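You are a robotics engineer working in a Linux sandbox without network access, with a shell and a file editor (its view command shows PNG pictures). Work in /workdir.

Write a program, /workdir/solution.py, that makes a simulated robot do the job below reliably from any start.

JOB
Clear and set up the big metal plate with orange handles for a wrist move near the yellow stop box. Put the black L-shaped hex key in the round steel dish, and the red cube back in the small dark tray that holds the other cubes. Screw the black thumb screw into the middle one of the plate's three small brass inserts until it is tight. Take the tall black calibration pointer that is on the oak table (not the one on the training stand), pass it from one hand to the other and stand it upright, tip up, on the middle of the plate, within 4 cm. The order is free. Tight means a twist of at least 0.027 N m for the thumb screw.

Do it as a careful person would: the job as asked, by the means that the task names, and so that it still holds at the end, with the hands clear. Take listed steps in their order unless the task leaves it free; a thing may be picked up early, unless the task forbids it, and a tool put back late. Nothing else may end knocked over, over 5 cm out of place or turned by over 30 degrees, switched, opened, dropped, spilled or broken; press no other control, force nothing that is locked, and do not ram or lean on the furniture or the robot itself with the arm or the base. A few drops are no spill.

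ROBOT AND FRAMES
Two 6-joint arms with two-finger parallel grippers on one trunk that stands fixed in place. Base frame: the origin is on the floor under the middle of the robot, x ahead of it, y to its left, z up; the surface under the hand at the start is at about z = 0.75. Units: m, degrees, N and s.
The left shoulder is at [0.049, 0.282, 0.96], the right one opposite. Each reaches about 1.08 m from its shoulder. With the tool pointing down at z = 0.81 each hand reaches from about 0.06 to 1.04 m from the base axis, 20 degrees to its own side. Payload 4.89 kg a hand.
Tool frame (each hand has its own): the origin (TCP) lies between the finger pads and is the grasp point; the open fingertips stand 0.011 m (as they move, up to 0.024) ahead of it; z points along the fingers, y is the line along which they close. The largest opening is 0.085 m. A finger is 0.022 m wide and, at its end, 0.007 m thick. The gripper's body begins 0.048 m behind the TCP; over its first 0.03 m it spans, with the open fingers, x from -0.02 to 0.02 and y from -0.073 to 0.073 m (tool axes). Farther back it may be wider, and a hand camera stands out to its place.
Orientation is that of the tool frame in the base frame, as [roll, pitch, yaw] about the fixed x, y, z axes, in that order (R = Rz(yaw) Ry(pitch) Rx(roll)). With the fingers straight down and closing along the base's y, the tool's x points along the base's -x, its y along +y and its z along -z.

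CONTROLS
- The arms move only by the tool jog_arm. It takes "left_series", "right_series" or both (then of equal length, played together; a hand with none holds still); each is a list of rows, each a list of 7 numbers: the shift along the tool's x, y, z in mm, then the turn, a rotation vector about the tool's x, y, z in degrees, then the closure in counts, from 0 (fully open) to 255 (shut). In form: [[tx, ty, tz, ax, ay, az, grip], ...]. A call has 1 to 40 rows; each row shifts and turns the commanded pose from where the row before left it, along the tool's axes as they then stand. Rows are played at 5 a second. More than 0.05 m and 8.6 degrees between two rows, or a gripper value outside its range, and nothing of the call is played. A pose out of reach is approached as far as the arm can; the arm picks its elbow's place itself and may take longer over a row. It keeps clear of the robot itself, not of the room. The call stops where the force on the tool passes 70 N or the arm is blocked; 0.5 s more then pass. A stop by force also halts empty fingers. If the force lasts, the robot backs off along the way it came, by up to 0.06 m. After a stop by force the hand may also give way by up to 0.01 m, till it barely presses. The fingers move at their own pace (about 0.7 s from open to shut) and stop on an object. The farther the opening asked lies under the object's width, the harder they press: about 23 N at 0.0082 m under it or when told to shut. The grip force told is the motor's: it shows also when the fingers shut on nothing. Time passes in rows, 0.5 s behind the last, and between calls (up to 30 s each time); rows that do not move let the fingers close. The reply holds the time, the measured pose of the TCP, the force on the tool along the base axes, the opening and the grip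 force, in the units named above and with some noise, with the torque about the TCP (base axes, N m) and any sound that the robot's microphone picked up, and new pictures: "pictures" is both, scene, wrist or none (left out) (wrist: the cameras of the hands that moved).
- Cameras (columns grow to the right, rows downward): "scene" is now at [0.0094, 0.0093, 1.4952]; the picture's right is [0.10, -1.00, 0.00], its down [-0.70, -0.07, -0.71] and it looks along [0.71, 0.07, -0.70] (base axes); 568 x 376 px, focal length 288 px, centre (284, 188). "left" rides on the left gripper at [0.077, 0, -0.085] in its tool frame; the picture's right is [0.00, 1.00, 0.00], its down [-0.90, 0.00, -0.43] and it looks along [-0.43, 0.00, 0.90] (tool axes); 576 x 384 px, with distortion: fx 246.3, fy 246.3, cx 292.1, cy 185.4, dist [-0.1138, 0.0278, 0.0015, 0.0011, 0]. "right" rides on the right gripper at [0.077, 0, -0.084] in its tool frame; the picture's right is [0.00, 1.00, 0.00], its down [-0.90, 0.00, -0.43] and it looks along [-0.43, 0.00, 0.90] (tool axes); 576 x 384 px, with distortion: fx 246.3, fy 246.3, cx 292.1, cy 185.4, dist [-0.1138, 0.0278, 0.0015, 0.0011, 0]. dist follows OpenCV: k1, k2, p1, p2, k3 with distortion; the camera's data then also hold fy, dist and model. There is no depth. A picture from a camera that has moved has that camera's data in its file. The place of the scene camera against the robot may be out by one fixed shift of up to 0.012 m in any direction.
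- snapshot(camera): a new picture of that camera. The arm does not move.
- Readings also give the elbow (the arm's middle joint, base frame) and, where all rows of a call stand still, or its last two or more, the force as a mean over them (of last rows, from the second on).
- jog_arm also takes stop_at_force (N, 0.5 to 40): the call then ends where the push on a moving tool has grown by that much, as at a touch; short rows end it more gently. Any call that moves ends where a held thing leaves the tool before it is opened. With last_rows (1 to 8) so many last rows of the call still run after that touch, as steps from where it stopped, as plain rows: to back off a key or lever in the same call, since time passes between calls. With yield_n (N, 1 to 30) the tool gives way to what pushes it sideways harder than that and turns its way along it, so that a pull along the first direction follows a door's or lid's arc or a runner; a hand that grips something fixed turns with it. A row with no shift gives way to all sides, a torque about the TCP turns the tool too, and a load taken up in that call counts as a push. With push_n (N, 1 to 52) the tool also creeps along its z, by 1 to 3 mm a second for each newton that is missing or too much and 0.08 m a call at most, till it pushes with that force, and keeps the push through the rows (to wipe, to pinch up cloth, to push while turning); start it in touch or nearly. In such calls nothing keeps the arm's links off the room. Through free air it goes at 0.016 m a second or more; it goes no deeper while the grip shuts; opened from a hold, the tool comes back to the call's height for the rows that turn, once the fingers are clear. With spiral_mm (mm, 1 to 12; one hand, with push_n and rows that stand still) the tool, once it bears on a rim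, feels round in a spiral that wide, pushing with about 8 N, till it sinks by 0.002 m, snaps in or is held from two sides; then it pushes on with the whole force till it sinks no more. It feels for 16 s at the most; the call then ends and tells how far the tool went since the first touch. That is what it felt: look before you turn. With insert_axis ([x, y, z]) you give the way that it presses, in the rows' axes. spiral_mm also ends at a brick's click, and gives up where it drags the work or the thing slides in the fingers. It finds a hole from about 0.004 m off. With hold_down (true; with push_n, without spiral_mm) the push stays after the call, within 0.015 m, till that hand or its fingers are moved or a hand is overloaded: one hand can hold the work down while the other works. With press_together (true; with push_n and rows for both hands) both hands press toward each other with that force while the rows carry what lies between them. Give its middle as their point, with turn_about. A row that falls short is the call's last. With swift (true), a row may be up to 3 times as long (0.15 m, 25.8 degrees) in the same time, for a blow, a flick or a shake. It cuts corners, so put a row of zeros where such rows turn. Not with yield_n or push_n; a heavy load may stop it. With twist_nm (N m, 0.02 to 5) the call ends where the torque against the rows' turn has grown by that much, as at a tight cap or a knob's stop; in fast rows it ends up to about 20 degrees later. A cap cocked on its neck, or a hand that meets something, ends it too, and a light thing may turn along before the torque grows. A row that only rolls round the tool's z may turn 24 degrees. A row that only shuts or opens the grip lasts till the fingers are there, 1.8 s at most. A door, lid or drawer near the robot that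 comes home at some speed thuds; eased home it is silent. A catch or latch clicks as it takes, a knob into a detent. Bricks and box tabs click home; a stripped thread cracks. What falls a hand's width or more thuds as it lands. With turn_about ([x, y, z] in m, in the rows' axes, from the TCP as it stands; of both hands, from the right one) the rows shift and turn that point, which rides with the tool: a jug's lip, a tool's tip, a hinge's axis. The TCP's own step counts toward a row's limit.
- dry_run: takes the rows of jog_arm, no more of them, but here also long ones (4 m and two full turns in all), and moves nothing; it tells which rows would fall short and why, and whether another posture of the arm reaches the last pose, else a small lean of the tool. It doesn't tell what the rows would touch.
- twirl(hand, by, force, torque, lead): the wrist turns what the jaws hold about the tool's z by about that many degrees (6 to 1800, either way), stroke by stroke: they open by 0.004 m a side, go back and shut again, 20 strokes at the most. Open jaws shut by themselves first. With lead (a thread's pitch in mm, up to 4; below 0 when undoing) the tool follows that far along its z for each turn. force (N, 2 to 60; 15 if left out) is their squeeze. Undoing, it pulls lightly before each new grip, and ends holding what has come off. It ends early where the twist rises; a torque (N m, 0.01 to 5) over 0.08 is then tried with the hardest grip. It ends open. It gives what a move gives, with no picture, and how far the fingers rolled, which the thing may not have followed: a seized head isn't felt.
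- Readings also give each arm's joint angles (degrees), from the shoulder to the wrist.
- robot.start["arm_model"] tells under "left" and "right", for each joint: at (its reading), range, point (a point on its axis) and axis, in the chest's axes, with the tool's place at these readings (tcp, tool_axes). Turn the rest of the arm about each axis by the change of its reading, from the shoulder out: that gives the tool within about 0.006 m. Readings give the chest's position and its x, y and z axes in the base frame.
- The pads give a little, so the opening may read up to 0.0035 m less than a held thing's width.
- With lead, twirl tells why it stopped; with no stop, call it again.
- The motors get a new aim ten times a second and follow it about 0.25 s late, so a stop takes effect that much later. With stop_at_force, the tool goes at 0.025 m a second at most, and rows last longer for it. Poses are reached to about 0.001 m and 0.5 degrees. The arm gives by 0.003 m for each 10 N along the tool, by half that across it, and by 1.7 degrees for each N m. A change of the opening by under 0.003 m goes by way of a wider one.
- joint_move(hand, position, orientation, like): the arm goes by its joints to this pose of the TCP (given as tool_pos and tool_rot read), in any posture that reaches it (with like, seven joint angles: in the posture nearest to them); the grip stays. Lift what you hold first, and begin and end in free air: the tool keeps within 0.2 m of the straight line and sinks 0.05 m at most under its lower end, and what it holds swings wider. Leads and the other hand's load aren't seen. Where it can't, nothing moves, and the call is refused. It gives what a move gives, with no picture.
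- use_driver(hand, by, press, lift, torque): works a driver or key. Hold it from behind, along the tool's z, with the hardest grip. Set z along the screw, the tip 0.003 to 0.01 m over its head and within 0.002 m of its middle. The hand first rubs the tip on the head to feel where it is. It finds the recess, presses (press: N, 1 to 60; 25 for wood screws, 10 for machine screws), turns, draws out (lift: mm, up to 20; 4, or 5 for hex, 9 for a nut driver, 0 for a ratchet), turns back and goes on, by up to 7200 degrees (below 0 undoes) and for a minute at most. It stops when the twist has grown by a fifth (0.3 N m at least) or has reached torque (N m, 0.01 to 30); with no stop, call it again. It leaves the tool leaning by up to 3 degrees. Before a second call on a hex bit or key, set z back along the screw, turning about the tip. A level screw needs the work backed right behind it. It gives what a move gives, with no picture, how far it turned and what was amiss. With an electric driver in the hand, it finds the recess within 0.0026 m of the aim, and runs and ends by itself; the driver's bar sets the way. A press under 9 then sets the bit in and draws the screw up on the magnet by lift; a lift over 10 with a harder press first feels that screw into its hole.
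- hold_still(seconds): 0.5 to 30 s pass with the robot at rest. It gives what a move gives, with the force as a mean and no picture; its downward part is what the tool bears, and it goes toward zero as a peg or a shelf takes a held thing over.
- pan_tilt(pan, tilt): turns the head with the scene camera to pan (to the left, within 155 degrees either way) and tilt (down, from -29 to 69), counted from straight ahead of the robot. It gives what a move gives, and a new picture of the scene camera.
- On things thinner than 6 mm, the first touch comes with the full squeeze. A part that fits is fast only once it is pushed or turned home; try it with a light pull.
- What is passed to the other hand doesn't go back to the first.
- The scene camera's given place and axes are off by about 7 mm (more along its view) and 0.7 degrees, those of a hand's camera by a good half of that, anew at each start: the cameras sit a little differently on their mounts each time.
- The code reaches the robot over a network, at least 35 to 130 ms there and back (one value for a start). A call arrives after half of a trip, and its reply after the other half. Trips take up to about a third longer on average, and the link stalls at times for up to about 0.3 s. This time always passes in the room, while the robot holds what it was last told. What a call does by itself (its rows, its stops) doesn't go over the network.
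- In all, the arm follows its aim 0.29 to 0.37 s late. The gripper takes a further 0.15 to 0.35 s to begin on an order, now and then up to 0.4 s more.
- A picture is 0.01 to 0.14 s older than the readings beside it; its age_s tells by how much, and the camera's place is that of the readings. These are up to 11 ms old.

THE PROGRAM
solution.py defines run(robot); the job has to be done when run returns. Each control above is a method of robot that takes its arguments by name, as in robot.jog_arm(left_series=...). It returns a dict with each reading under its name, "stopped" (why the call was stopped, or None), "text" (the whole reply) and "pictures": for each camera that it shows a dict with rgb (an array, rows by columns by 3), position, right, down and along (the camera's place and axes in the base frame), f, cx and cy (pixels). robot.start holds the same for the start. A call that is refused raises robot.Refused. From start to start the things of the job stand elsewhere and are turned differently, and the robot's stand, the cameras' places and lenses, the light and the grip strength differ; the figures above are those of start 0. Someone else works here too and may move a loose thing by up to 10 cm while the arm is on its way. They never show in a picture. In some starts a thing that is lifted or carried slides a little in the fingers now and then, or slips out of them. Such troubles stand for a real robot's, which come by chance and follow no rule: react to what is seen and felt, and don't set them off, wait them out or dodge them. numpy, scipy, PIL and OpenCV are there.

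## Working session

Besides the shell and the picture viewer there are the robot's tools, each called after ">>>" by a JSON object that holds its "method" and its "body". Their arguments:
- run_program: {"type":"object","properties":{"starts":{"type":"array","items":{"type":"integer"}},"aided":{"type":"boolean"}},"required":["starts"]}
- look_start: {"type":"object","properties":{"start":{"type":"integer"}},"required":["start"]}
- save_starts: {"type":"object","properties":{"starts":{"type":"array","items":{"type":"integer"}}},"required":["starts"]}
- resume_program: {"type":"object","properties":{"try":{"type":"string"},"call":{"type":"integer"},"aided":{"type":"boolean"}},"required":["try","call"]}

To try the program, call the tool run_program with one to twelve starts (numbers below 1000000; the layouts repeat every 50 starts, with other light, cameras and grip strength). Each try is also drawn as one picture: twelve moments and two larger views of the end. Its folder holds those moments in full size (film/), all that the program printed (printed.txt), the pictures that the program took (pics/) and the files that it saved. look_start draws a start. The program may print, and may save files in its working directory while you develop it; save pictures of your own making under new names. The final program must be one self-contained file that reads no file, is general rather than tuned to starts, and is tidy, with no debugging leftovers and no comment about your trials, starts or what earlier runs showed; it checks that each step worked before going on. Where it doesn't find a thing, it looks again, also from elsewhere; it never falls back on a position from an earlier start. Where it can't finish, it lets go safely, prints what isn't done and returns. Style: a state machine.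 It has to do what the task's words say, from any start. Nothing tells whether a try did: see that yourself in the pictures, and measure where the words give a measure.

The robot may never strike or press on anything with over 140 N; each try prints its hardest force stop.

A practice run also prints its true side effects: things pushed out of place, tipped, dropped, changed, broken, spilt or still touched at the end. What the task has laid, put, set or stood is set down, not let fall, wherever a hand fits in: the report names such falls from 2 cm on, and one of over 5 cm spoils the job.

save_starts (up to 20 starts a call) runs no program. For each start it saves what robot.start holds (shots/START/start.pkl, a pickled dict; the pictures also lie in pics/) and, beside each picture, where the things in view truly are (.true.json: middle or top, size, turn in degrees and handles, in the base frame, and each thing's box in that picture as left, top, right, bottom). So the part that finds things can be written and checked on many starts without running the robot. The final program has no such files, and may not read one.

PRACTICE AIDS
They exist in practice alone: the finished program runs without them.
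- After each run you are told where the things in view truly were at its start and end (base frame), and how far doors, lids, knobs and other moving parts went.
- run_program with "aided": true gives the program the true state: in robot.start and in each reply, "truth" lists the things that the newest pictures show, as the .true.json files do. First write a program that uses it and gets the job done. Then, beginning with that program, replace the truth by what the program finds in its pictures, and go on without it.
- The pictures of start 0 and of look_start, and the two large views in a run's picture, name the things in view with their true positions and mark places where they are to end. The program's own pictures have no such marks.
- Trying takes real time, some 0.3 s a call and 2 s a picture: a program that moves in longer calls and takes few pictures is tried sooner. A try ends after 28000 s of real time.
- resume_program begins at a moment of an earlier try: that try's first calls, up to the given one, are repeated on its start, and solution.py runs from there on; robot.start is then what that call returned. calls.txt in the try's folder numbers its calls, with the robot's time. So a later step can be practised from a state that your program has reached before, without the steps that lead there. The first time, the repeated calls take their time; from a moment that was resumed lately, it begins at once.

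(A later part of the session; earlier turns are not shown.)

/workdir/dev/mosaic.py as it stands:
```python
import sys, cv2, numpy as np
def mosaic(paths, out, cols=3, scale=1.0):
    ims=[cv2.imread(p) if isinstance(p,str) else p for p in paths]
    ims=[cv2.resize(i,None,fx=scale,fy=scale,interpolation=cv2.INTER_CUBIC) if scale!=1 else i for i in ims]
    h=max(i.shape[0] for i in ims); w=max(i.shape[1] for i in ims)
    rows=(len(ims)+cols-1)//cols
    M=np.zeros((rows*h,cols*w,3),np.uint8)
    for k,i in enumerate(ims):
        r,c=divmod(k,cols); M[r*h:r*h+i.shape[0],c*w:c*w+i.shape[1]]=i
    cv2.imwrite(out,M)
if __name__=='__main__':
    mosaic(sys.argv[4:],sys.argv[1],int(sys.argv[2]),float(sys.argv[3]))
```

```bash
cd /workdir/dev; python3 - <<'E'
import pickle
d=pickle.load(open('../shots/0/start.pkl','rb')); print(d['arm_model']['left']['range'],d['arm_model']['right']['range'],d['arm_model']['left']['at']); print([k for k in d])
E
cat ../runs/008_start0/printed.txt | cut -c1-330 | tail -42
```

```text
[[-170.0, 170.0], [-95.0, 112.0], [0.0, 0.0], [2.0, 164.0], [-66.0, 273.0], [-170.0, 170.0], [-175.0, 175.0]] [[-170.0, 170.0], [-95.0, 112.0], [0.0, 0.0], [2.0, 164.0], [-66.0, 273.0], [-170.0, 170.0], [-175.0, 175.0]] [4.4, 5.45, 0.0, 86.71, 92.17, 89.98, 4.4]
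['stopped', 'text', 't', 'left_tool_pos', 'left_tool_rot', 'left_force', 'left_torque', 'left_gripper_width', 'left_finger_force', 'left_joint angles', 'left_elbow', 'right_tool_pos', 'right_tool_rot', 'right_force', 'right_torque', 'right_gripper_width', 'right_finger_force', 'right_joint angles', 'right_elbow', 'chest position', 'chest axes', 'head pan, tilt', 'pictures', 'arm_model']
(0, 0) 0 touch [-0.2  0.7 -0.4]
    [([0.1, -0.1, 1.0], [-6.63, 3.15, 3.17]), ([-0.1, -0.1, 1.0], [1.95, 0.54, 1.81]), ([0.0, 0.0, 1.0], [1.71, -2.23, 2.0]), ([0.0, -0.2, 1.0], [-0.72, 4.73, 3.66])] ([0.729, -0.023, 0.796], 0, -90.0)
(1, 0) 0 touch [ 1.8 -1.3  0.2]
    [([0.6, -0.6, 0.9], [0.1, 0.98, 2.48]), ([-1.4, -0.8, 1.2], [0.95, 0.19, 2.74]), ([-1.8, 2.3, 0.5], [-1.98, 2.1, 2.36]), ([-1.7, 2.2, 0.5], [-5.12, 8.3, 4.15])] ([0.729, -0.023, 0.796], 0, -91.0)
(0, 2) 0 touch [-0.2  1.   1.3]
    [([0.1, 0.0, 1.0], [-1.6, -3.4, 0.37]), ([-0.1, 0.0, 1.0], [6.58, -6.4, -1.17]), ([0.0, 0.0, 1.0], [1.91, -8.21, 0.68]), ([0.0, -0.1, 1.0], [2.21, -1.4, 1.71])] ([0.729, -0.023, 0.796], 0, -94.0)
(3, 0) 0 touch [2.7 1.2 1.6]
    [([2.0, 0.0, 1.0], [-1.0, -0.13, 2.55]), ([-2.4, -0.5, 0.4], [-2.71, 0.37, 2.0]), ([-2.3, -0.4, 0.4], [-7.74, -3.96, 2.98]), ([-2.2, -0.6, 0.4], [-6.87, 2.56, 2.09])] ([0.729, -0.023, 0.796], 0, -94.0)
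(0, -6) 0 touch [-0.3 -5.4  1.5]
    [([1.7, 0.1, 0.7], [-0.12, 0.04, 0.1]), ([-0.9, -0.1, 1.0], [-0.07, -0.27, 0.04]), ([0.6, 0.9, 1.1], [0.08, 0.12, 0.12]), ([1.0, -1.9, 1.1], [-0.06, 1.06, 2.46])] ([0.728, -0.03, 0.796], 1, -94.0)
(2, 0) 3 touch [ 2.5 -0.4  1.4]
   spiral 10 [0.7 1.2 0.8] : it sank and bears again, or is held from
    [([0.1, -0.1, 1.0], [-3.05, -0.37, 2.57]), ([0.0, 0.0, 1.0], [2.92, -3.35, 1.61]), ([0.0, 0.1, 1.0], [-1.2, -5.38, 1.6]), ([0.1, -0.1, 1.0], [-1.14, 1.56, 2.35])] ([0.729, -0.023, 0.796], 0, -97.0)
(0, 3) 4 touch [0.9 1.3 0.9]
   spiral 18 [0.6 1.1 0.7] : it sank and bears again, or is held from
    [([0.1, 0.0, 1.0], [-3.14, 0.53, 2.55]), ([-0.1, 0.0, 1.0], [2.28, 0.16, 2.16]), ([-0.1, 0.1, 1.0], [1.26, -2.34, 2.29]), ([0.0, -0.1, 1.0], [-1.06, 4.48, 3.25])] ([0.729, -0.023, 0.796], 0, -98.0)
(-3, 3) 5 touch [0.5 1.2 0.7]
   spiral 7 [0.4 1.2 0.6] : it sank and bears again, or is held from
    [([0.1, 0.0, 1.0], [-5.73, 1.18, 2.83]), ([-0.1, 0.0, 1.0], [2.15, 0.31, 2.25]), ([0.0, 0.1, 1.0], [-1.95, -1.76, 2.69]), ([0.0, -0.1, 1.0], [-2.39, 4.78, 3.1])] ([0.729, -0.023, 0.796], 0, -98.0)
(0, 0) 3 touch [0.9 1.  0.8]
   spiral 5 [0.9 1.1 0.7] : it sank and bears again, or is held from
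    [([0.1, 0.0, 1.0], [-3.17, 1.08, 2.15]), ([-0.1, 0.0, 1.0], [2.13, 0.34, 1.79]), ([-0.1, 0.1, 1.0], [0.76, -2.02, 2.01]), ([0.0, -0.1, 1.0], [-0.3, 1.93, 3.4])] ([0.729, -0.023, 0.796], 0, -98.0)
223.0 None 1070.0 7 [0.729, -0.0235, 0.8162] ([0.729, -0.023, 0.794], 0, -89.0)
285.2 None 910.0 6 [0.729, -0.0234, 0.8139] ([0.729, -0.023, 0.792], 0, 81.0)
347.5 None 900.0 6 [0.7295, -0.0233, 0.8124] ([0.729, -0.023, 0.79], 0, -99.0)
384.1 the twist at the wrist rose to the torque asked for 305.0 4 [0.7287, -0.0238, 0.8114] ([0.729, -0.023, 0.79], 0, -89.0)
['stopped', 'text', 't', 'left_tool_pos', 'left_tool_rot', 'left_force', 'left_mean force', 'left_torque', 'left_gripper_width', 'left_finger_force', 'left_joint angles', 'left_elbow', 'right_tool_pos', 'right_tool_rot', 'right_force', 'right_mean force', 'right_torque', 'right_gripper_width', 'right_finger_force', 'right_joint 
0 179.9 0.001 ([0.729, -0.023, 0.79], 0, -89.0) None
1 179.0 0.029 ([0.729, -0.023, 0.79], 0, -90.0) None
2 178.0 0.012 ([0.729, -0.023, 0.79], 0, -90.0) None
4 176.1 0.021 ([0.729, -0.023, 0.79], 0, -92.0) None
8 172.6 0.181 ([0.729, -0.023, 0.79], 0, -93.0) None
12 168.6 0.038 ([0.729, -0.023, 0.79], 0, -93.0) None
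18 162.6 0.187 ([0.729, -0.023, 0.79], 0, -93.0) None
26 154.3 0.152 ([0.729, -0.023, 0.79], 0, -93.0) None
36 144.6 0.143 ([0.729, -0.023, 0.79], 0, -93.0) None
50 130.6 0.054 ([0.729, -0.023, 0.79], 0, -93.0) None
{'stopped': None, 'text': 'every row is in reach', 'every row is in reach': '', 'truth': [{'name': 'hex key', 'centre': [0.87, -0.13, 0.784], 'size': [0.095, 0.036, 0.005], 'yaw': -90.0, 'tilt': 0, 'foot_top_z': [0.782, 0.787], 'handles': [[0.855, -0.121, 0.784]]}, {'name': 'parts dish', 'top': [0.511, -0.045, 0.764], 'size': [0
```

```bash
cd /workdir; ls; ls dev dev/src runs; wc -l dev/src/*; cat dev/src/a_geometry.py dev/src/b_shapes.py
```

```text
dev
pics
runs
shots
solution.py
start0
dev:
base.py
crop.py
dbg.py
e1.py
e2.py
e3.py
e4.py
e5.py
e6.py
e7.py
geo.py
kin.py
logview.py
m.png
m1.png
m2.png
mosaic.py
src
t_head.py
t_wrist.py
tab.py
vt.py

dev/src:
a_geometry.py
b_shapes.py
c_vision.py
d_scene.py

runs:
002_start0
003_start0
004_start0
005_start0
006_start1
006_start2
006_start3
006_start4
006_start6
006_start7
006_start8
006_start9
007_start1
007_start8
008_start0
009_start0
009_start10
009_start11
009_start12
009_start13
009_start14
009_start15
009_start5
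  104 dev/src/a_geometry.py
  111 dev/src/b_shapes.py
  223 dev/src/c_vision.py
  102 dev/src/d_scene.py
  540 total
"""Clears the fixture plate and sets it up for a wrist move.

The hex key goes into the dish, the red cube into the tray, the pointer from hand to hand onto
the middle of the plate and the thumb screw into the middle insert. Things are found by fitting
their known shapes to the pictures, and moves are checked against a model of arms and table.
Lengths are in metres and angles in degrees, except that shapes are drawn up in millimetres.
"""
import enum
import itertools
from dataclasses import dataclass, replace

import cv2
import numpy as np
from scipy import ndimage
from scipy.optimize import least_squares
from scipy.spatial.distance import cdist
from scipy.spatial.transform import Rotation


class Setback(Exception):
    """A step did not work out; the state machine recovers and tries again."""


# ------------------------------------------------------------------------------------ geometry

UP = np.array([0.0, 0.0, 1.0])
norm, inverse = np.linalg.norm, np.linalg.inv


def frame(position=(0, 0, 0), yaw=0.0, pitch=0.0, roll=0.0):
    """Rigid transform as a 4 x 4 matrix; arrays of arguments give a stack of them."""
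    angles = np.stack(np.broadcast_arrays(roll, pitch, yaw), axis=-1)
    result = np.tile(np.eye(4), angles.shape[:-1] + (1, 1))
    result[..., :3, :3] = Rotation.from_euler("xyz", angles, degrees=True).as_matrix()
    result[..., :3, 3] = position
    return result


def carry(transform, points):
    """Points of a frame, expressed in that frame's parent."""
    points = np.asarray(points, float)
    if transform.ndim == 2:
        return points @ transform[:3, :3].T + transform[:3, 3]
    return points @ transform[:, :3, :3].transpose(0, 2, 1) + transform[:, None, :3, 3]


def wrap(angle):
    return (angle + 180) % 360 - 180


def heading(vector):
    return np.degrees(np.arctan2(vector[1], vector[0]))


def compass(yaw):
    """Level unit vector with this heading."""
    return np.array([np.cos(np.radians(yaw)), np.sin(np.radians(yaw)), 0.0])


def grid(xs, ys):
    return np.stack(np.meshgrid(xs, ys, indexing="ij"), axis=-1).reshape(-1, 2)


def box(xs, ys, zs):
    return np.array(list(itertools.product(xs, ys, zs))) / 1000


def rod(start, end, radius, end_radius=None, sides=20):
    """Corners of a prism or cone between two points."""
    start, end = np.array(start, float), np.array(end, float)
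    axis = (end - start) / norm(end - start)
    first = np.cross(axis, UP) if abs(axis[2]) < 0.9 else np.array([1.0, 0.0, 0.0])
    angles = np.arange(sides) * 2 * np.pi / sides
    ring = np.outer(np.cos(angles), first) + np.outer(np.sin(angles), np.cross(axis, first))
    return np.vstack([start + radius * ring, end + (end_radius or radius) * ring]) / 1000


def border(flat_parts, parts, spacing, gap):
    """Samples the outline that convex parts have together in a flat picture of them.

    Gives the points on the parts, their outward normals in the picture and their parts' numbers.
    """
    flat_parts = [flat.astype(np.float32) for flat in flat_parts]
    hulls = [cv2.convexHull(flat, returnPoints=False)[:, 0] for flat in flat_parts]
    points, normals, owners = [], [], []
    for number, (part, flat, hull) in enumerate(zip(parts, flat_parts, hulls)):
        ring = np.append(hull, hull[0])
        sides = np.diff(flat[ring], axis=0)
        way = np.append(0, np.cumsum(norm(sides, axis=1)))
        count = int(np.clip(way[-1] / spacing, 12, 90))
        at = (np.arange(count) + 0.5) * way[-1] / count
        side = sides[np.searchsorted(way, at) - 1]
        normal = side[:, ::-1] * [1, -1] / norm(side, axis=1, keepdims=True)
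        both = np.hstack([part, flat])[ring]
        samples = np.column_stack([np.interp(at, way, column) for column in both.T])
        others = [flat_parts[i][hulls[i]] for i in range(len(parts)) if i != number]
        free = [all(cv2.pointPolygonTest(other, tuple(spot), False) < 0 for other in others)
                for spot in samples[:, 3:] + gap * normal]
        points.append(samples[free, :3])
        normals.append(normal[free])
        owners.append(np.full(sum(free), number))
    return np.vstack(points), np.vstack(normals), np.concatenate(owners)


# -------------------------------------------------------------------------------------- things

TABLE_TOP = 0.75
PLATE_HEIGHT = 0.032
PLATE_HALF = np.array([0.249, 0.398])
INSERT_ROW = np.array([-0.178, -0.063, PLATE_HEIGHT])   # the middle insert, in the plate's frame
INSERT_SPACING = 0.08
DISH_FLOOR, DISH_RADIUS = 0.014, 0.074
TRAY_FLOOR, TRAY_INNER_HALF = 0.003, np.array([0.039, 0.058])
CUBE_SIDE = 0.03
SCREWED_IN_HEIGHT = 0.022


class Thing:
    """A rigid thing made of convex parts, and where it was last seen.

    `seen` are the parts that stand out in `tint`, `solid` those that a hand can run into.
    `stances` names the ways it can rest, each as (pitch, roll, yaws that look different).
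    `sure` is the least score of a fit that counts as a sighting.
    """

    def __init__(self, name, tint, seen, solid=None, stances=None, sure=0.62):
        self.name, self.tint, self.seen, self.sure = name, tint, seen, sure
        self.solid = solid or seen
        self.stances = stances or {"upright": (0, 0, [0])}
        self.pose, self.stance = None, "upright"

    @property
    def position(self):
        return self.pose[:3, 3]

    def resting(self, stance):
        """Its pose when it rests in this stance at the origin."""
        pitch, roll, _ = self.stances[stance]
        tipped = frame(pitch=pitch, roll=roll)
        return frame(-carry(tipped, np.vstack(self.solid))[:, 2].min() * UP) @ tipped

    def parts(self):
        return [] if self.pose is None else [carry(self.pose, part) for part in self.solid]

    def bonus(self, view, pose, stance):
        """Evidence for a stance that the outline does not give."""
        return 0.0


class Screw(Thing):
    """Only the knob is dark; the glint of the steel collar tells which way the shank points."""

    def bonus(self, view, pose, stance):
        spot = carry(pose, [0, 0, 0.0065 if stance == "upright" else -0.0135])
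        if view.scale(spot) < 700:
            return 0.0 if stance == self.stance else -0.15
        disc = view.project(spot) + grid(*[np.linspace(-1, 1, 7)] * 2) * 0.0045 * view.scale(spot)
        levels = view.sample(view.tints["dark"], disc)
        glint = min(1.0, 3 * levels.std() / (levels.mean() + 20)) if np.isfinite(levels).all() else 0
        return 0.25 * (0.3 - glint if stance == "upright" else glint - 0.7)


def make_things():
    def turns(span, step):
        return np.arange(0, span, step)

    corners = list(itertools.product((-237, 237), (-229, 229)))
    handles = [box((x - 11, x + 11), np.add(y, ys), zs) for x, y in corners
               for ys, zs in [((-58, 58), (57, 71)), ((-67, -48), (32, 62)), ((48, 67), (32, 62))]]
    posts = [box((x - 11, x + 11), (y - 68, y + 68), (32, 71)) for x, y in corners]
    stop_box = box((-208, -136), (171, 243), (62, 96))
    plate = Thing("plate", "vivid", [stop_box] + handles,
                  [box((-249, 249), (-398, 398), (0, 32)), box((-208, -136), (171, 259), (32, 100)),
                   rod((-172, 207, 96), (-172, 207, 132), 22)] + posts,
                  {"upright": (0, 0, turns(360, 2))}, sure=0.4)
    wall = [carry(frame(yaw=yaw), box((62, 75), (-19, 19), (0, 42))) for yaw in turns(360, 30)]
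    dish = Thing("dish", "steel", [rod((0, 0, 41), (0, 0, 42), 75.3, sides=48)], wall)
    tray = Thing("tray", "dark", [box((-42, 42), (-61, 61), (0, 16))],
                 [box((-42, 42), (-61, 61), (0, 16)), box((-35, 35), (-54, 54), (3, 33))],
                 {"upright": (0, 0, turns(180, 6))})
    arms = [rod((-56, 0, 0), (28, 0, 0), 2.9, sides=6), rod((36, 8, 0), (36, 33, 0), 2.9, sides=6)]
    bend = np.vstack([arms[0][6:], arms[1][:6], rod((33, 2, 0), (34, 3, 0), 2.9, sides=6)])
    key = Thing("hex key", "dark", arms + [bend], None,
                {"upright": (0, 0, turns(360, 5)), "flipped": (0, 180, turns(360, 5))})
    cube = Thing("red cube", "red", [box(*[(-15, 15)] * 3)], None,
                 {"upright": (0, 0, turns(90, 15))})
    knob = rod((0, 0, -6.5), (0, 0, 6.5), 11.7)
    screw = Screw("thumb screw", "dark", [knob],
                  [knob, rod((0, 0, -15), (0, 0, -6.5), 6), rod((0, 0, -22.5), (0, 0, -15), 2)],
                  {"upright": (0, 0, [0]), "head down": (180, 0, [0]),
                   "lying": (90, 0, turns(360, 20))})
    stem = np.vstack([rod((0, 0, 6), (0, 0, 122), 7.2), rod((0, 0, 122), (0, 0, 137), 7.2, 1)])
    pointer = Thing("pointer", "dark", [box((-28, 28), (-28, 28), (0, 6)), stem], None,
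                    {"upright": (0, 0, turns(90, 10)), "lying": (100.5, 0, turns(360, 5))})
    return plate, dish, tray, key, cube, screw, pointer


def finger_reach(opening):
    """How far the fingertips stand ahead of the TCP."""
    return np.interp(opening, [0.02, 0.031, 0.052, 0.07, 0.085], [24, 23.3, 20.5, 16, 11]) / 1000


def finger_parts(opening):
    """Pads, fingers and links of a gripper as six-sided solids in the tool frame."""
    inner, tip = 500 * opening, 1000 * finger_reach(opening)
    sections = [[(11, inner, inner + 6.5, tip), (11, inner, inner + 6.5, tip - 6)],
                [(11, inner, inner + 12.5, tip - 6), (12, inner, inner + 18, tip - 38)],
                [(16, inner, inner + 22, tip - 42), (20, 6 + inner / 5, 58 + inner / 3, -66)]]
    return [np.vstack([box((-x, x), (side * near, side * far), [z]) for x, near, far, z in pair])
            for side in (1, -1) for pair in sections]


PALM = box((-22, 22), (-36, 36), (-80, -58))
```

```bash
cd /workdir; cat dev/src/c_vision.py dev/src/d_scene.py
```

```text
# -------------------------------------------------------------------------------------- vision

def camera_pose(picture):
    pose = np.eye(4)
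    pose[:3] = np.column_stack([picture[key] for key in ("right", "down", "along", "position")])
    return pose


class View:
    """A picture without its lens distortion. In each of its tints one kind of thing is dark."""

    def __init__(self, picture, pose, covers=()):
        self.lens = np.array([[picture["f"], 0, picture["cx"]],
                              [0, picture.get("fy", picture["f"]), picture["cy"]], [0, 0, 1.0]])
        rgb = np.ascontiguousarray(picture["rgb"][..., :3])
        if picture.get("dist") is not None:
            rgb = cv2.undistort(rgb, self.lens, np.array(picture["dist"], float))
        self.pose, self.covers = pose, list(covers)
        self.matrix = self.lens @ inverse(pose)[:3]
        self.rgb = cv2.GaussianBlur(rgb.astype(np.float32), (0, 0), 0.6)
        red, green, blue = (self.rgb + 8).transpose(2, 0, 1)
        pale = (self.rgb.min(axis=2) + 8) / (self.rgb.max(axis=2) + 8)
        self.tints = {"dark": red,
                      "red": np.clip(np.maximum(green, blue) / red, 0.3, 0.75) - 0.2,
                      "vivid": np.minimum(pale, 0.45),
                      "steel": np.clip((red - blue) / (red + 20), 0.15, 0.4)}

    def project(self, points):
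        image = np.asarray(points) @ self.matrix[:, :3].T + self.matrix[:, 3]
        return image[..., :2] / np.maximum(image[..., 2:], 0.01)

    def scale(self, point):
        """Pixels to a metre at this point."""
        return self.lens[0, 0] / norm(point - self.pose[:3, 3])

    def masked(self, image, covers=()):
        """A copy of an image with NaN where the fingers or other known parts are in the way."""
        hidden = np.zeros(image.shape, np.uint8)
        for part in self.covers + list(covers):
            if (part @ self.matrix[2, :3] + self.matrix[2, 3]).max() > 0.01:
                hull = cv2.convexHull(np.round(self.project(part)).astype(np.int32))
                cv2.fillConvexPoly(hidden, hull, 1)
        return np.where(cv2.dilate(hidden, np.ones((5, 5), np.uint8)), np.nan, image)

    @staticmethod
    def sample(image, pixels, order=1):
        return ndimage.map_coordinates(image, np.moveaxis(pixels[..., ::-1], -1, 0), order=order,
                                       cval=np.nan)


def contrast(inner, outer):
    """1 where the inside is at most half as bright as the outside, 0 where they are alike."""
    return np.clip(2 * (outer - inner) / outer, -0.5, 1)


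def search(view, image, thing, spots):
    """Rough poses of a thing that rests on one of the ground spots, the likeliest first."""
    guesses = []
    for stance, (_, _, yaws) in thing.stances.items():
        rest = thing.resting(stance)
        parts = [carry(rest, part) for part in thing.seen]
        anchor = parts[0].mean(axis=0)
        halves = np.array([min(cv2.minAreaRect(1000 * part[:, :2].astype(np.float32))[1]) / 2000
                           for part in parts])
        centres = spots + anchor[2] * UP
        middle = view.sample(image, view.project(centres), 0)
        centres, middle = centres[np.isfinite(middle)], middle[np.isfinite(middle)]
        if not len(centres):
            continue
        gap = (2.5 / view.scale(np.median(centres, axis=0)) + 0.002
               + 0.3 * min(np.ptp(parts[0][:, 2]), 0.03))
        ring = np.array([compass(yaw) for yaw in range(0, 360, 45)]) * (1.5 * halves[0] + gap)
        around = view.sample(image, view.project(centres[:, None] + ring), 0)
        promise = np.nan_to_num(contrast(middle[:, None], around), nan=0.5).mean(axis=1)
        centres = centres[np.argsort(-promise)[:min((promise > 0.3).sum(), 60000 // len(yaws))]]

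        points, normals, owners = border([1000 * part[:, :2] for part in parts], parts, 15, 4)
        points[:, 2] = [parts[owner][:, 2].mean() for owner in owners]
        outward = np.pad(normals, ((0, 0), (0, 1)))
        probes = np.stack([points - outward * np.minimum(halves[owners], gap)[:, None],
                           points + outward * gap]) - anchor
        for yaw in yaws:
            places = centres[:, None, None] + carry(frame(yaw=yaw), probes)
            inner, outer = view.sample(image, view.project(places), 0).transpose(1, 0, 2)
            scores = np.nan_to_num(contrast(inner, outer), nan=0.3).mean(axis=1)
            guesses += [(scores[i], stance, centres[i], frame(centres[i], yaw) @ frame(-anchor) @ rest)
                        for i in np.argsort(-scores)[:12] if scores[i] > 0.35]
    chosen = []
    for _, stance, centre, pose in sorted(guesses, key=lambda guess: -guess[0]):
        rivals = [other for other in chosen if other[0] == stance]
        likeness = [pose[:3, :2].ravel() @ other[2][:3, :2].ravel()
                    for other in rivals if norm(centre - other[1]) < 0.025]
        if len(rivals) < 7 and len(likeness) < 3 and max(likeness, default=0) < 1.85:
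            chosen.append((stance, centre, pose))
    return [(stance, pose) for stance, _, pose in chosen]


def edges(view, image, thing, pose, reach):
    """Outline points of a thing, and how far out and how strong the edge found at each is."""
    parts = [carry(pose, part) for part in thing.seen]
    points, normals, owners = border([view.project(part) for part in parts], parts, 3, 2)
    steps = np.arange(-reach - 2.5, reach + 2.6, 0.5)
    pixels = view.project(points)
    profiles = view.sample(image, pixels[:, None] + steps[:, None] * normals[:, None])
    visible = np.isfinite(profiles[:, np.abs(steps) <= 3]).all(axis=1)
    windows = np.lib.stride_tricks.sliding_window_view(profiles[visible], 11, axis=1)
    steps = steps[5:-5]
    strength = np.nan_to_num(contrast(windows[..., :6].min(axis=2), windows[..., 5:].max(axis=2)))
    slope = np.nan_to_num(windows[..., 6] - windows[..., 4]).clip(0) * strength.clip(0) ** 2
    best = (slope * np.exp(-0.5 * (steps / reach) ** 2)).argmax(axis=1)
    weights = slope ** 2 * (np.abs(steps - steps[best, None]) <= 1) + 1e-12
    shifts = weights @ steps / weights.sum(axis=1)
    return (points[visible], normals[visible], owners[visible], shifts,
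            strength[np.arange(len(best)), best].clip(0), visible.mean())


def fit(view, image, thing, pose, moved, slack=0.008, in_sight=0.85):
    """Slides a thing's outline onto the edges in the picture; gives the pose and a score.

    `moved(pose, change)` applies two shifts and a turn: the freedom that the thing has.
    The score suffers where less than the share `in_sight` of the outline can be seen.
    """
    scale = view.scale(pose[:3, 3])
    for reach in np.round([max(3, slack * scale), max(3, slack * scale / 2), 3, 3]):
        points, normals, _, shifts, strength, _ = edges(view, image, thing, pose, reach)
        if len(points) < 8:
            return pose, 0.0
        own, before = carry(inverse(pose), points), view.project(points)
        units = np.diag([0.001, 0.001, 1.0])
        slopes = np.column_stack([((view.project(carry(moved(pose, unit), own)) - before) * normals)
                                  .sum(axis=1) for unit in units])
        change = np.zeros(3)
        for _ in range(6):
            weights = strength ** 2 / (1 + ((slopes @ change - shifts) / (reach / 3)) ** 2)
            change = np.linalg.solve(slopes.T * weights @ slopes + 0.03 * np.eye(3),
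                                     slopes.T * weights @ shifts)
        pose = moved(pose, units @ change)
    points, _, owners, shifts, strength, share = edges(view, image, thing, pose, 3)
    if len(points) < 8:
        return pose, 0.0
    tolerance = 1.5 + scale * (0.0003 + 0.01 * np.ptp(np.vstack(thing.seen), axis=0).max())
    agreement = strength * np.exp(-(shifts / tolerance) ** 2)
    each = [agreement[owners == owner].mean() for owner in set(owners) if (owners == owner).sum() > 7]
    score = 0.7 * agreement.mean() + 0.3 * min(each, default=agreement.mean())
    return pose, score * min(1.0, share / in_sight)


def slid_on_ground(pose, change):
    return frame(pose[:3, 3] + [change[0], change[1], 0], change[2]) @ frame(-pose[:3, 3]) @ pose


def brass_map(view, spots):
    """How much yellower than its surroundings the plate is at each spot of a patch."""
    red, _, blue = view.rgb.transpose(2, 0, 1)
    yellow = (red - blue) / (cv2.blur(red, (15, 15)) + 20)
    values = view.sample(view.masked(yellow), view.project(spots))
    return np.nan_to_num(values - np.median(values[np.isfinite(values)])) if np.isfinite(
        values).any() else np.zeros(values.shape)


def patch(centre, yaw, half, step):
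    """Square of level points around a centre, as rows and columns."""
    offsets = np.arange(-half, half + step / 2, step)
    flat = np.pad(grid(offsets, offsets), ((0, 0), (0, 1)))
    return carry(frame(centre, yaw), flat).reshape(len(offsets), len(offsets), 3)


def find_insert_row(view, plate):
    """The middle one of three brass rings in a row, near where the plate's pose puts it."""
    spots = patch(carry(plate, INSERT_ROW), heading(plate[:, 0]), 0.06, 0.002)
    rings = []
    for place in (-1, 0, 1):
        brass = ndimage.gaussian_filter(brass_map(view, spots + place * INSERT_SPACING * plate[:3, 1]), 1)
        spot = brass - ndimage.grey_opening(brass, 9)
        rings.append(ndimage.maximum_filter(spot, 5) if place else spot)
    score = np.min(rings, axis=0)
    return spots.reshape(-1, 3)[score.argmax()] if score.max() > 0.06 else None


def find_ring(view, guess):
    """Pixel of the dark bore of the brass ring near a point, or None."""
    spots = patch(guess, 0, 0.022, 0.0005)
    brass = brass_map(view, spots)
    blob = ndimage.gaussian_filter(brass, 5) - ndimage.gaussian_filter(brass, 12)
    blob[norm(spots - guess, axis=2) > 0.016] = 0
    if blob.max() < 0.04:
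        return None
    centre = spots.reshape(-1, 3)[blob.argmax()]
    light = view.sample(view.masked(view.tints["dark"]), view.project(spots))
    for radius in (0.0045, 0.004, 0.004):
        inside = norm(spots - centre, axis=2) < radius
        bore = (np.percentile(light[inside], 60) - light[inside]).clip(0)
        if not bore.max() > 0.15 * light[inside].max():
            return None
        centre = bore @ spots[inside] / bore.sum()
    return view.project(centre)


def adjust(sightings, names, row, yaw):
    """Solves for the hand cameras' mounts and the row of inserts from rings seen in many views.

    A sighting is (camera name, view, ring number, pixel). Gives each camera's correction, the middle
    insert, the plate's yaw and the sightings' errors in pixels.
    """
    def unpack(x):
        mounts = {name: frame(x[6 * i:6 * i + 3] * 0.004, *x[6 * i + 3:6 * i + 6] * 0.5)
                  for i, name in enumerate(names)}
        return mounts, row + x[-5:-2] * [0.02, 0.02, 0.001], yaw + 3 * x[-2], INSERT_SPACING + x[-1] * 0.002

    def errors(x):
        mounts, middle, turn, spacing = unpack(x)
        result = []
        for name, view, number, pixel in sightings:
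            point = middle + number * spacing * compass(turn + 90)
            image = view.lens @ carry(inverse(view.pose @ mounts[name]), point)
            result.append(image[:2] / image[2] - pixel)
        return np.array(result)

    best = least_squares(lambda x: np.append(errors(x) / 0.4, x), np.zeros(6 * len(names) + 5),
                         loss="soft_l1").x
    return *unpack(best)[:3], norm(errors(best), axis=1)


# --------------------------------------------------------------------------------------- scene

WORK_AREA = np.array([[-0.72, -0.66], [0.249, 0.398]])   # the plate and the table before it
BESIDE_WORK_AREA = [box((-260, 500), (-1400, -430), (0, 240)),
                    box((-800, -260), (-1400, -690), (0, 200))]
TRUNK = [box((-400, 165), (-600, 600), (0, 815)), box((-400, 100), (-130, 130), (0, 1700))]


class Scene:
    """What is known of the table and the things on it."""

    def __init__(self):
        self.things = make_things()
        self.plate, self.dish, self.tray, self.key, self.cube, self.screw, self.pointer = self.things

    @property
    def table(self):
        return TABLE_TOP if self.plate.pose is None else self.plate.position[2]

    @property
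    def insert(self):
        return carry(self.plate.pose, INSERT_ROW)

    @staticmethod
    def within(thing, spots, half):
        """Which spots lie in a rectangle, or a circle, about a thing's middle."""
        spots = np.atleast_2d(spots)[:, :2]
        if thing.pose is None:
            return np.zeros(len(spots), bool)
        local = (spots - thing.position[:2]) @ thing.pose[:2, :2]
        return (np.abs(local) < half).all(axis=1) if np.ndim(half) else norm(local, axis=1) < half

    def ground(self, spots):
        """The points of table, plate, dish or tray that lie under these spots."""
        heights = np.select([self.within(self.plate, spots, PLATE_HALF),
                             self.within(self.dish, spots, DISH_RADIUS),
                             self.within(self.tray, spots, TRAY_INNER_HALF)],
                            [PLATE_HEIGHT, DISH_FLOOR, TRAY_FLOOR], 0.0)
        return np.column_stack([np.atleast_2d(spots)[:, :2], self.table + heights])

    def in_work_area(self, spots):
        local = (spots[:, :2] - self.plate.position[:2]) @ self.plate.pose[:2, :2]
        beside = (local[:, 0] > -PLATE_HALF[0]) & (local[:, 1] < -PLATE_HALF[1])
        return ((local > WORK_AREA[0]) & (local < WORK_AREA[1])).all(axis=1) & ~beside

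    def places(self, thing, near, radius):
        """Ground spots on which to look for a thing."""
        step = 0.006 if thing in (self.plate, self.dish, self.tray) else 0.003
        offsets = np.arange(-radius, radius, step)
        spots = near[:2] + grid(offsets, offsets)
        if thing is not self.plate:
            spots = spots[self.in_work_area(spots)]
        if thing in (self.dish, self.tray):
            spots = spots[~self.within(self.plate, spots, PLATE_HALF + 0.03)]
        if thing in (self.plate, self.dish, self.tray):
            return np.column_stack([spots, np.full(len(spots), self.table)])
        return self.ground(spots)

    def image(self, view, thing):
        """A view in the thing's tint, without the other things that could be taken for it."""
        others = {self.plate: [], self.cube: [],
                  self.dish: [self.tray, self.pointer, self.screw, self.cube]}.get(
            thing, [self.tray, self.pointer, self.screw, self.key, self.cube])
        covers = [part for other in others if other is not thing for part in other.parts()]
        if thing is not self.plate:
            covers += self.plate.parts()[0 if thing is self.dish else 1:]
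        return view.masked(view.tints[thing.tint], covers)

    def spot(self, view, thing, near, radius):
        """Looks for a thing around a point of a view and notes its pose if it is there."""
        image, spots = self.image(view, thing), self.places(thing, near, radius)
        best = (thing.sure, None, None)
        for stance, guess in search(view, image, thing, spots) if len(spots) else []:
            pose, score = fit(view, image, thing, guess, slid_on_ground)
            score += thing.bonus(view, pose, stance)
            if score > best[0]:
                best = (score, stance, pose)
        self.score = best[0]
        if best[1]:
            _, thing.stance, thing.pose = best
        return bool(best[1])

    def track(self, view, thing):
        """Whether a thing is still about where it was; sharpens its pose if so."""
        pose, score = fit(view, self.image(view, thing), thing, thing.pose, slid_on_ground, 0.004, 0.4)
        self.score = score
        if score > thing.sure - 0.1:
            thing.pose = pose
        return score > thing.sure - 0.1

    def posts(self, without=()):
        """Everything in the way as upright boxes: middle, cosine, sine, half sizes and top."""
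        parts = TRUNK + [carry(self.plate.pose, part) for part in BESIDE_WORK_AREA]
        parts += [part for thing in self.things if thing not in without for part in thing.parts()]
        posts = []
        for part in parts:
            middle, size, angle = cv2.minAreaRect(1000 * part[:, :2].astype(np.float32))
            posts.append([*np.divide(middle, 1000), *compass(angle)[:2], *np.divide(size, 2000),
                          part[:, 2].max()])
        return np.array(posts)
```

```bash
cd /workdir; cat dev/base.py; cat dev/kin.py; cat dev/vt.py
```

```text
import numpy as np, cv2, pickle
from scipy.spatial.transform import Rotation as Rot

def down(yaw=0.0, lean=0.0, roll=0.0):
    return (Rot.from_euler('z', yaw, degrees=True) * Rot.from_euler('y', -lean, degrees=True) * Rot.from_euler('xyz', [180, 0, 180+roll], degrees=True)).as_matrix()

class X:
    def __init__(s, robot):
        s.r = robot; s.last = robot.start; s.grip = {'left': 0, 'right': 0}; s.log = []
        s.cmd = {h: s.pose(h) for h in s.grip}
    def pose(s, h):
        return np.array(s.last[h + '_tool_pos']), Rot.from_euler('xyz', s.last[h + '_tool_rot'], degrees=True).as_matrix()
    def rows(s, h, p, R, step=0.045, turn=8.0, grip=None):
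        p0, R0 = s.cmd[h]
        if R is None: R = R0
        rv = Rot.from_matrix(R0.T @ R).as_rotvec()
        n = max(1, int(np.ceil(np.linalg.norm(np.array(p) - p0) / step)), int(np.ceil(np.degrees(np.linalg.norm(rv)) / turn)))
        d = (np.array(p) - p0) / n; out = []
        if grip is not None: s.grip[h] = grip
        for i in range(n):
            Ri = R0 @ Rot.from_rotvec(rv * i / n).as_matrix()
            out.append([*(Ri.T @ d * 1000).tolist(), *np.degrees(rv / n).tolist(), s.grip[h]])
        s.cmd[h] = (np.array(p, float), R)
        return out
    def go(s, h, p, R=None, step=0.045, grip=None, rest=0, **kw):
        rows = s.rows(h, p, R, step, grip=grip) + [[0]*6+[s.grip[h]]]*rest
        while rows:
            s.last = s.r.jog_arm(**{h + '_series': rows[:40]}, **kw); rows = rows[40:]
            if s.last['stopped']:
                (print('STOP', s.last['stopped'][:90]) if 'as much as' not in s.last['stopped'] else 0); s.cmd[h] = s.pose(h); break
        return s.last
    def setgrip(s, h, g, n=1, **kw):
        s.grip[h] = g
        s.last = s.r.jog_arm(**{h + '_series': [[0, 0, 0, 0, 0, 0, g]] * n}, **kw); return s.last
    def wait(s, t=0.5):
        s.last = s.r.hold_still(seconds=t)
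    def show(s, h, tag=''):
        l = s.last; p, R = s.pose(h)
        print(tag, 't', l['t'], l[h+'_tool_pos'], l[h+'_tool_rot'], 'err', ((p - s.cmd[h][0]) * 1000).round(1), np.degrees(Rot.from_matrix(R @ s.cmd[h][1].T).as_rotvec()).round(2), 'F', l[h+'_force'], 'T', l[h+'_torque'], 'w', l[h+'_gripper_width'], l[h+'_finger_force'],
              {k: v for k, v in l.items() if not k.startswith(('left', 'right', 'chest', 'head', 'stopped in')) and k not in ('t', 'text', 'truth', 'pictures', 'arm_model') and v is not None})
    def snap(s, cam, tag=''):
        r = s.r.snapshot(camera=cam)
        s.log.append((tag, cam, r['pictures'][cam], {k: v for k, v in s.last.items() if k != 'pictures'}))
        return r
    def save(s):
        pickle.dump(s.log, open('log.pkl', 'wb'))
    def exact(s, h, p, R=None, tol=0.0003, n=4):
        p = np.array(p, float)
        s.go(h, p, R, rest=2)
        for _ in range(n):
            e = p - s.pose(h)[0]
            if np.abs(e).max() < tol: break
            s.go(h, s.cmd[h][0] + e, R, rest=1); s.show(h, 'corr')
    def true(s, name):
        for t in s.last.get('truth', []):
            if t['name'] == name and 'centre' in t: return t
class Arm:
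    def __init__(self, hand, start):
        model = start['arm_model'][hand]
        axes, origin = np.array(start['chest axes']), np.array(start['chest position'])
        points = np.array(model['point']) @ axes + origin
        lift = np.array(model['axis'][1]) @ axes
        def span(a, b):
            d = points[b] - points[a]
            return np.linalg.norm(d - lift * (d @ lift))
        self.side = 1 if hand == 'left' else -1
        self.base = points[0]
        self.upper, self.fore, self.wrist = span(1, 3), span(3, 4), span(4, 6)
        self.offset = abs((points[6] - points[0]) @ lift)
        self.tool = np.linalg.norm(np.array(model['tcp']) - model['point'][6])
    def solve(self, p, R):
        z = R[:, 2]
        centre = p - self.tool * z
        d = centre - self.base
        heading = np.arctan2(d[1], d[0]) + self.side * np.arcsin(min(1, self.offset / np.hypot(d[0], d[1])))
        ahead = np.array([np.cos(heading), np.sin(heading), 0]); across = np.array([-ahead[1], ahead[0], 0])
        a5 = np.cross(z, across); a5 /= np.linalg.norm(a5)
        w = d - self.wrist * a5
        u, v = w @ ahead, w[2]
        c = (u * u + v * v - self.upper ** 2 - self.fore ** 2) / (2 * self.upper * self.fore)
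        if abs(c) > 1: return None
        bend = np.arccos(c)
        lift = np.arctan2(u, v) - np.arctan2(self.fore * np.sin(bend), self.upper + self.fore * c)
        return np.degrees([-self.side * heading, lift, bend, lift + bend + np.arctan2(a5[2], a5 @ ahead), np.arccos(-self.side * z @ across),
            -self.side * np.arctan2(np.cross(-a5, R[:, 0]) @ z, -a5 @ R[:, 0])])
import pickle,glob,time,sys
exec(''.join(open(f'/workdir/dev/src/{n}.py').read() for n in ('a_geometry','b_shapes','c_vision','d_scene')))
from mosaic import mosaic
NAMES={'plate':'fixture plate','dish':'steel parts dish','tray':'cube tray','hex key':'hex key','red cube':'red practice cube','thumb screw':'thumb screw','pointer':'calibration pointer'}
def toolof(st,h): r=st[h+'_tool_rot']; return frame(st[h+'_tool_pos'],r[2],r[1],r[0])
def mkview(entry,mount=None):
    tag,cam,c,st=entry
    if cam=='scene': return View(c,camera_pose(c))
    cov=[carry(toolof(st,cam),p) for p in finger_parts(st[cam+'_gripper_width'])+[PALM]]
    return View(c,camera_pose(c) if mount is None else toolof(st,cam)@mount,cov)
def draw(view,parts,col=(0,255,0),im=None):
    if im is None: im=np.ascontiguousarray(view.rgb[...,::-1].clip(0,255).astype(np.uint8))
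    for p in parts: cv2.polylines(im,[cv2.convexHull(np.round(view.project(p)*16).astype(np.int32))],True,col,1,cv2.LINE_AA,4)
    return im
def true(st,name):
    for t in st.get('truth',[]):
        if t['name']==name and 'centre' in t: return t
def calib(L,verbose=False):
    P=true(L[0][3],'fixture plate')['centre']; plate=frame([P[0]+.012,P[1]-.015,.75],1.0)
    S=[];row=None;n=0;M={}
    for e in L:
        if e[0]!='cal': continue
        M.setdefault(e[1],inverse(toolof(e[3],e[1]))@camera_pose(e[2])); v=mkview(e,M[e[1]]); n+=3
        if row is None: row=find_insert_row(v,plate)
        if row is None: print('no row'); continue
        for k in (-1,0,1):
            px=find_ring(v,row+k*INSERT_SPACING*plate[:3,1])
            if px is not None: S.append((e[1],v,k,px))
    m,mid,yaw,err=adjust(S,['left','right'],row,1.0)
    if verbose: print(len(S),'/',n,'mid err',((mid-[P[0]-.178,P[1]-.063,.782])*1000).round(2),'yaw',round(yaw,2),'px',np.median(err).round(2),err.max().round(2),[(x[:3,3]*1000).round(1).tolist() for x in m.values()])
    return {h:M[h]@m[h] for h in m},frame([P[0],P[1],.75])

def centre(t):
    pts=np.vstack(t.solid) if t.name not in('plate','dish') else np.array([[0,0,0.]])
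    return carry(t.pose,(pts.min(0)+pts.max(0))/2)
```

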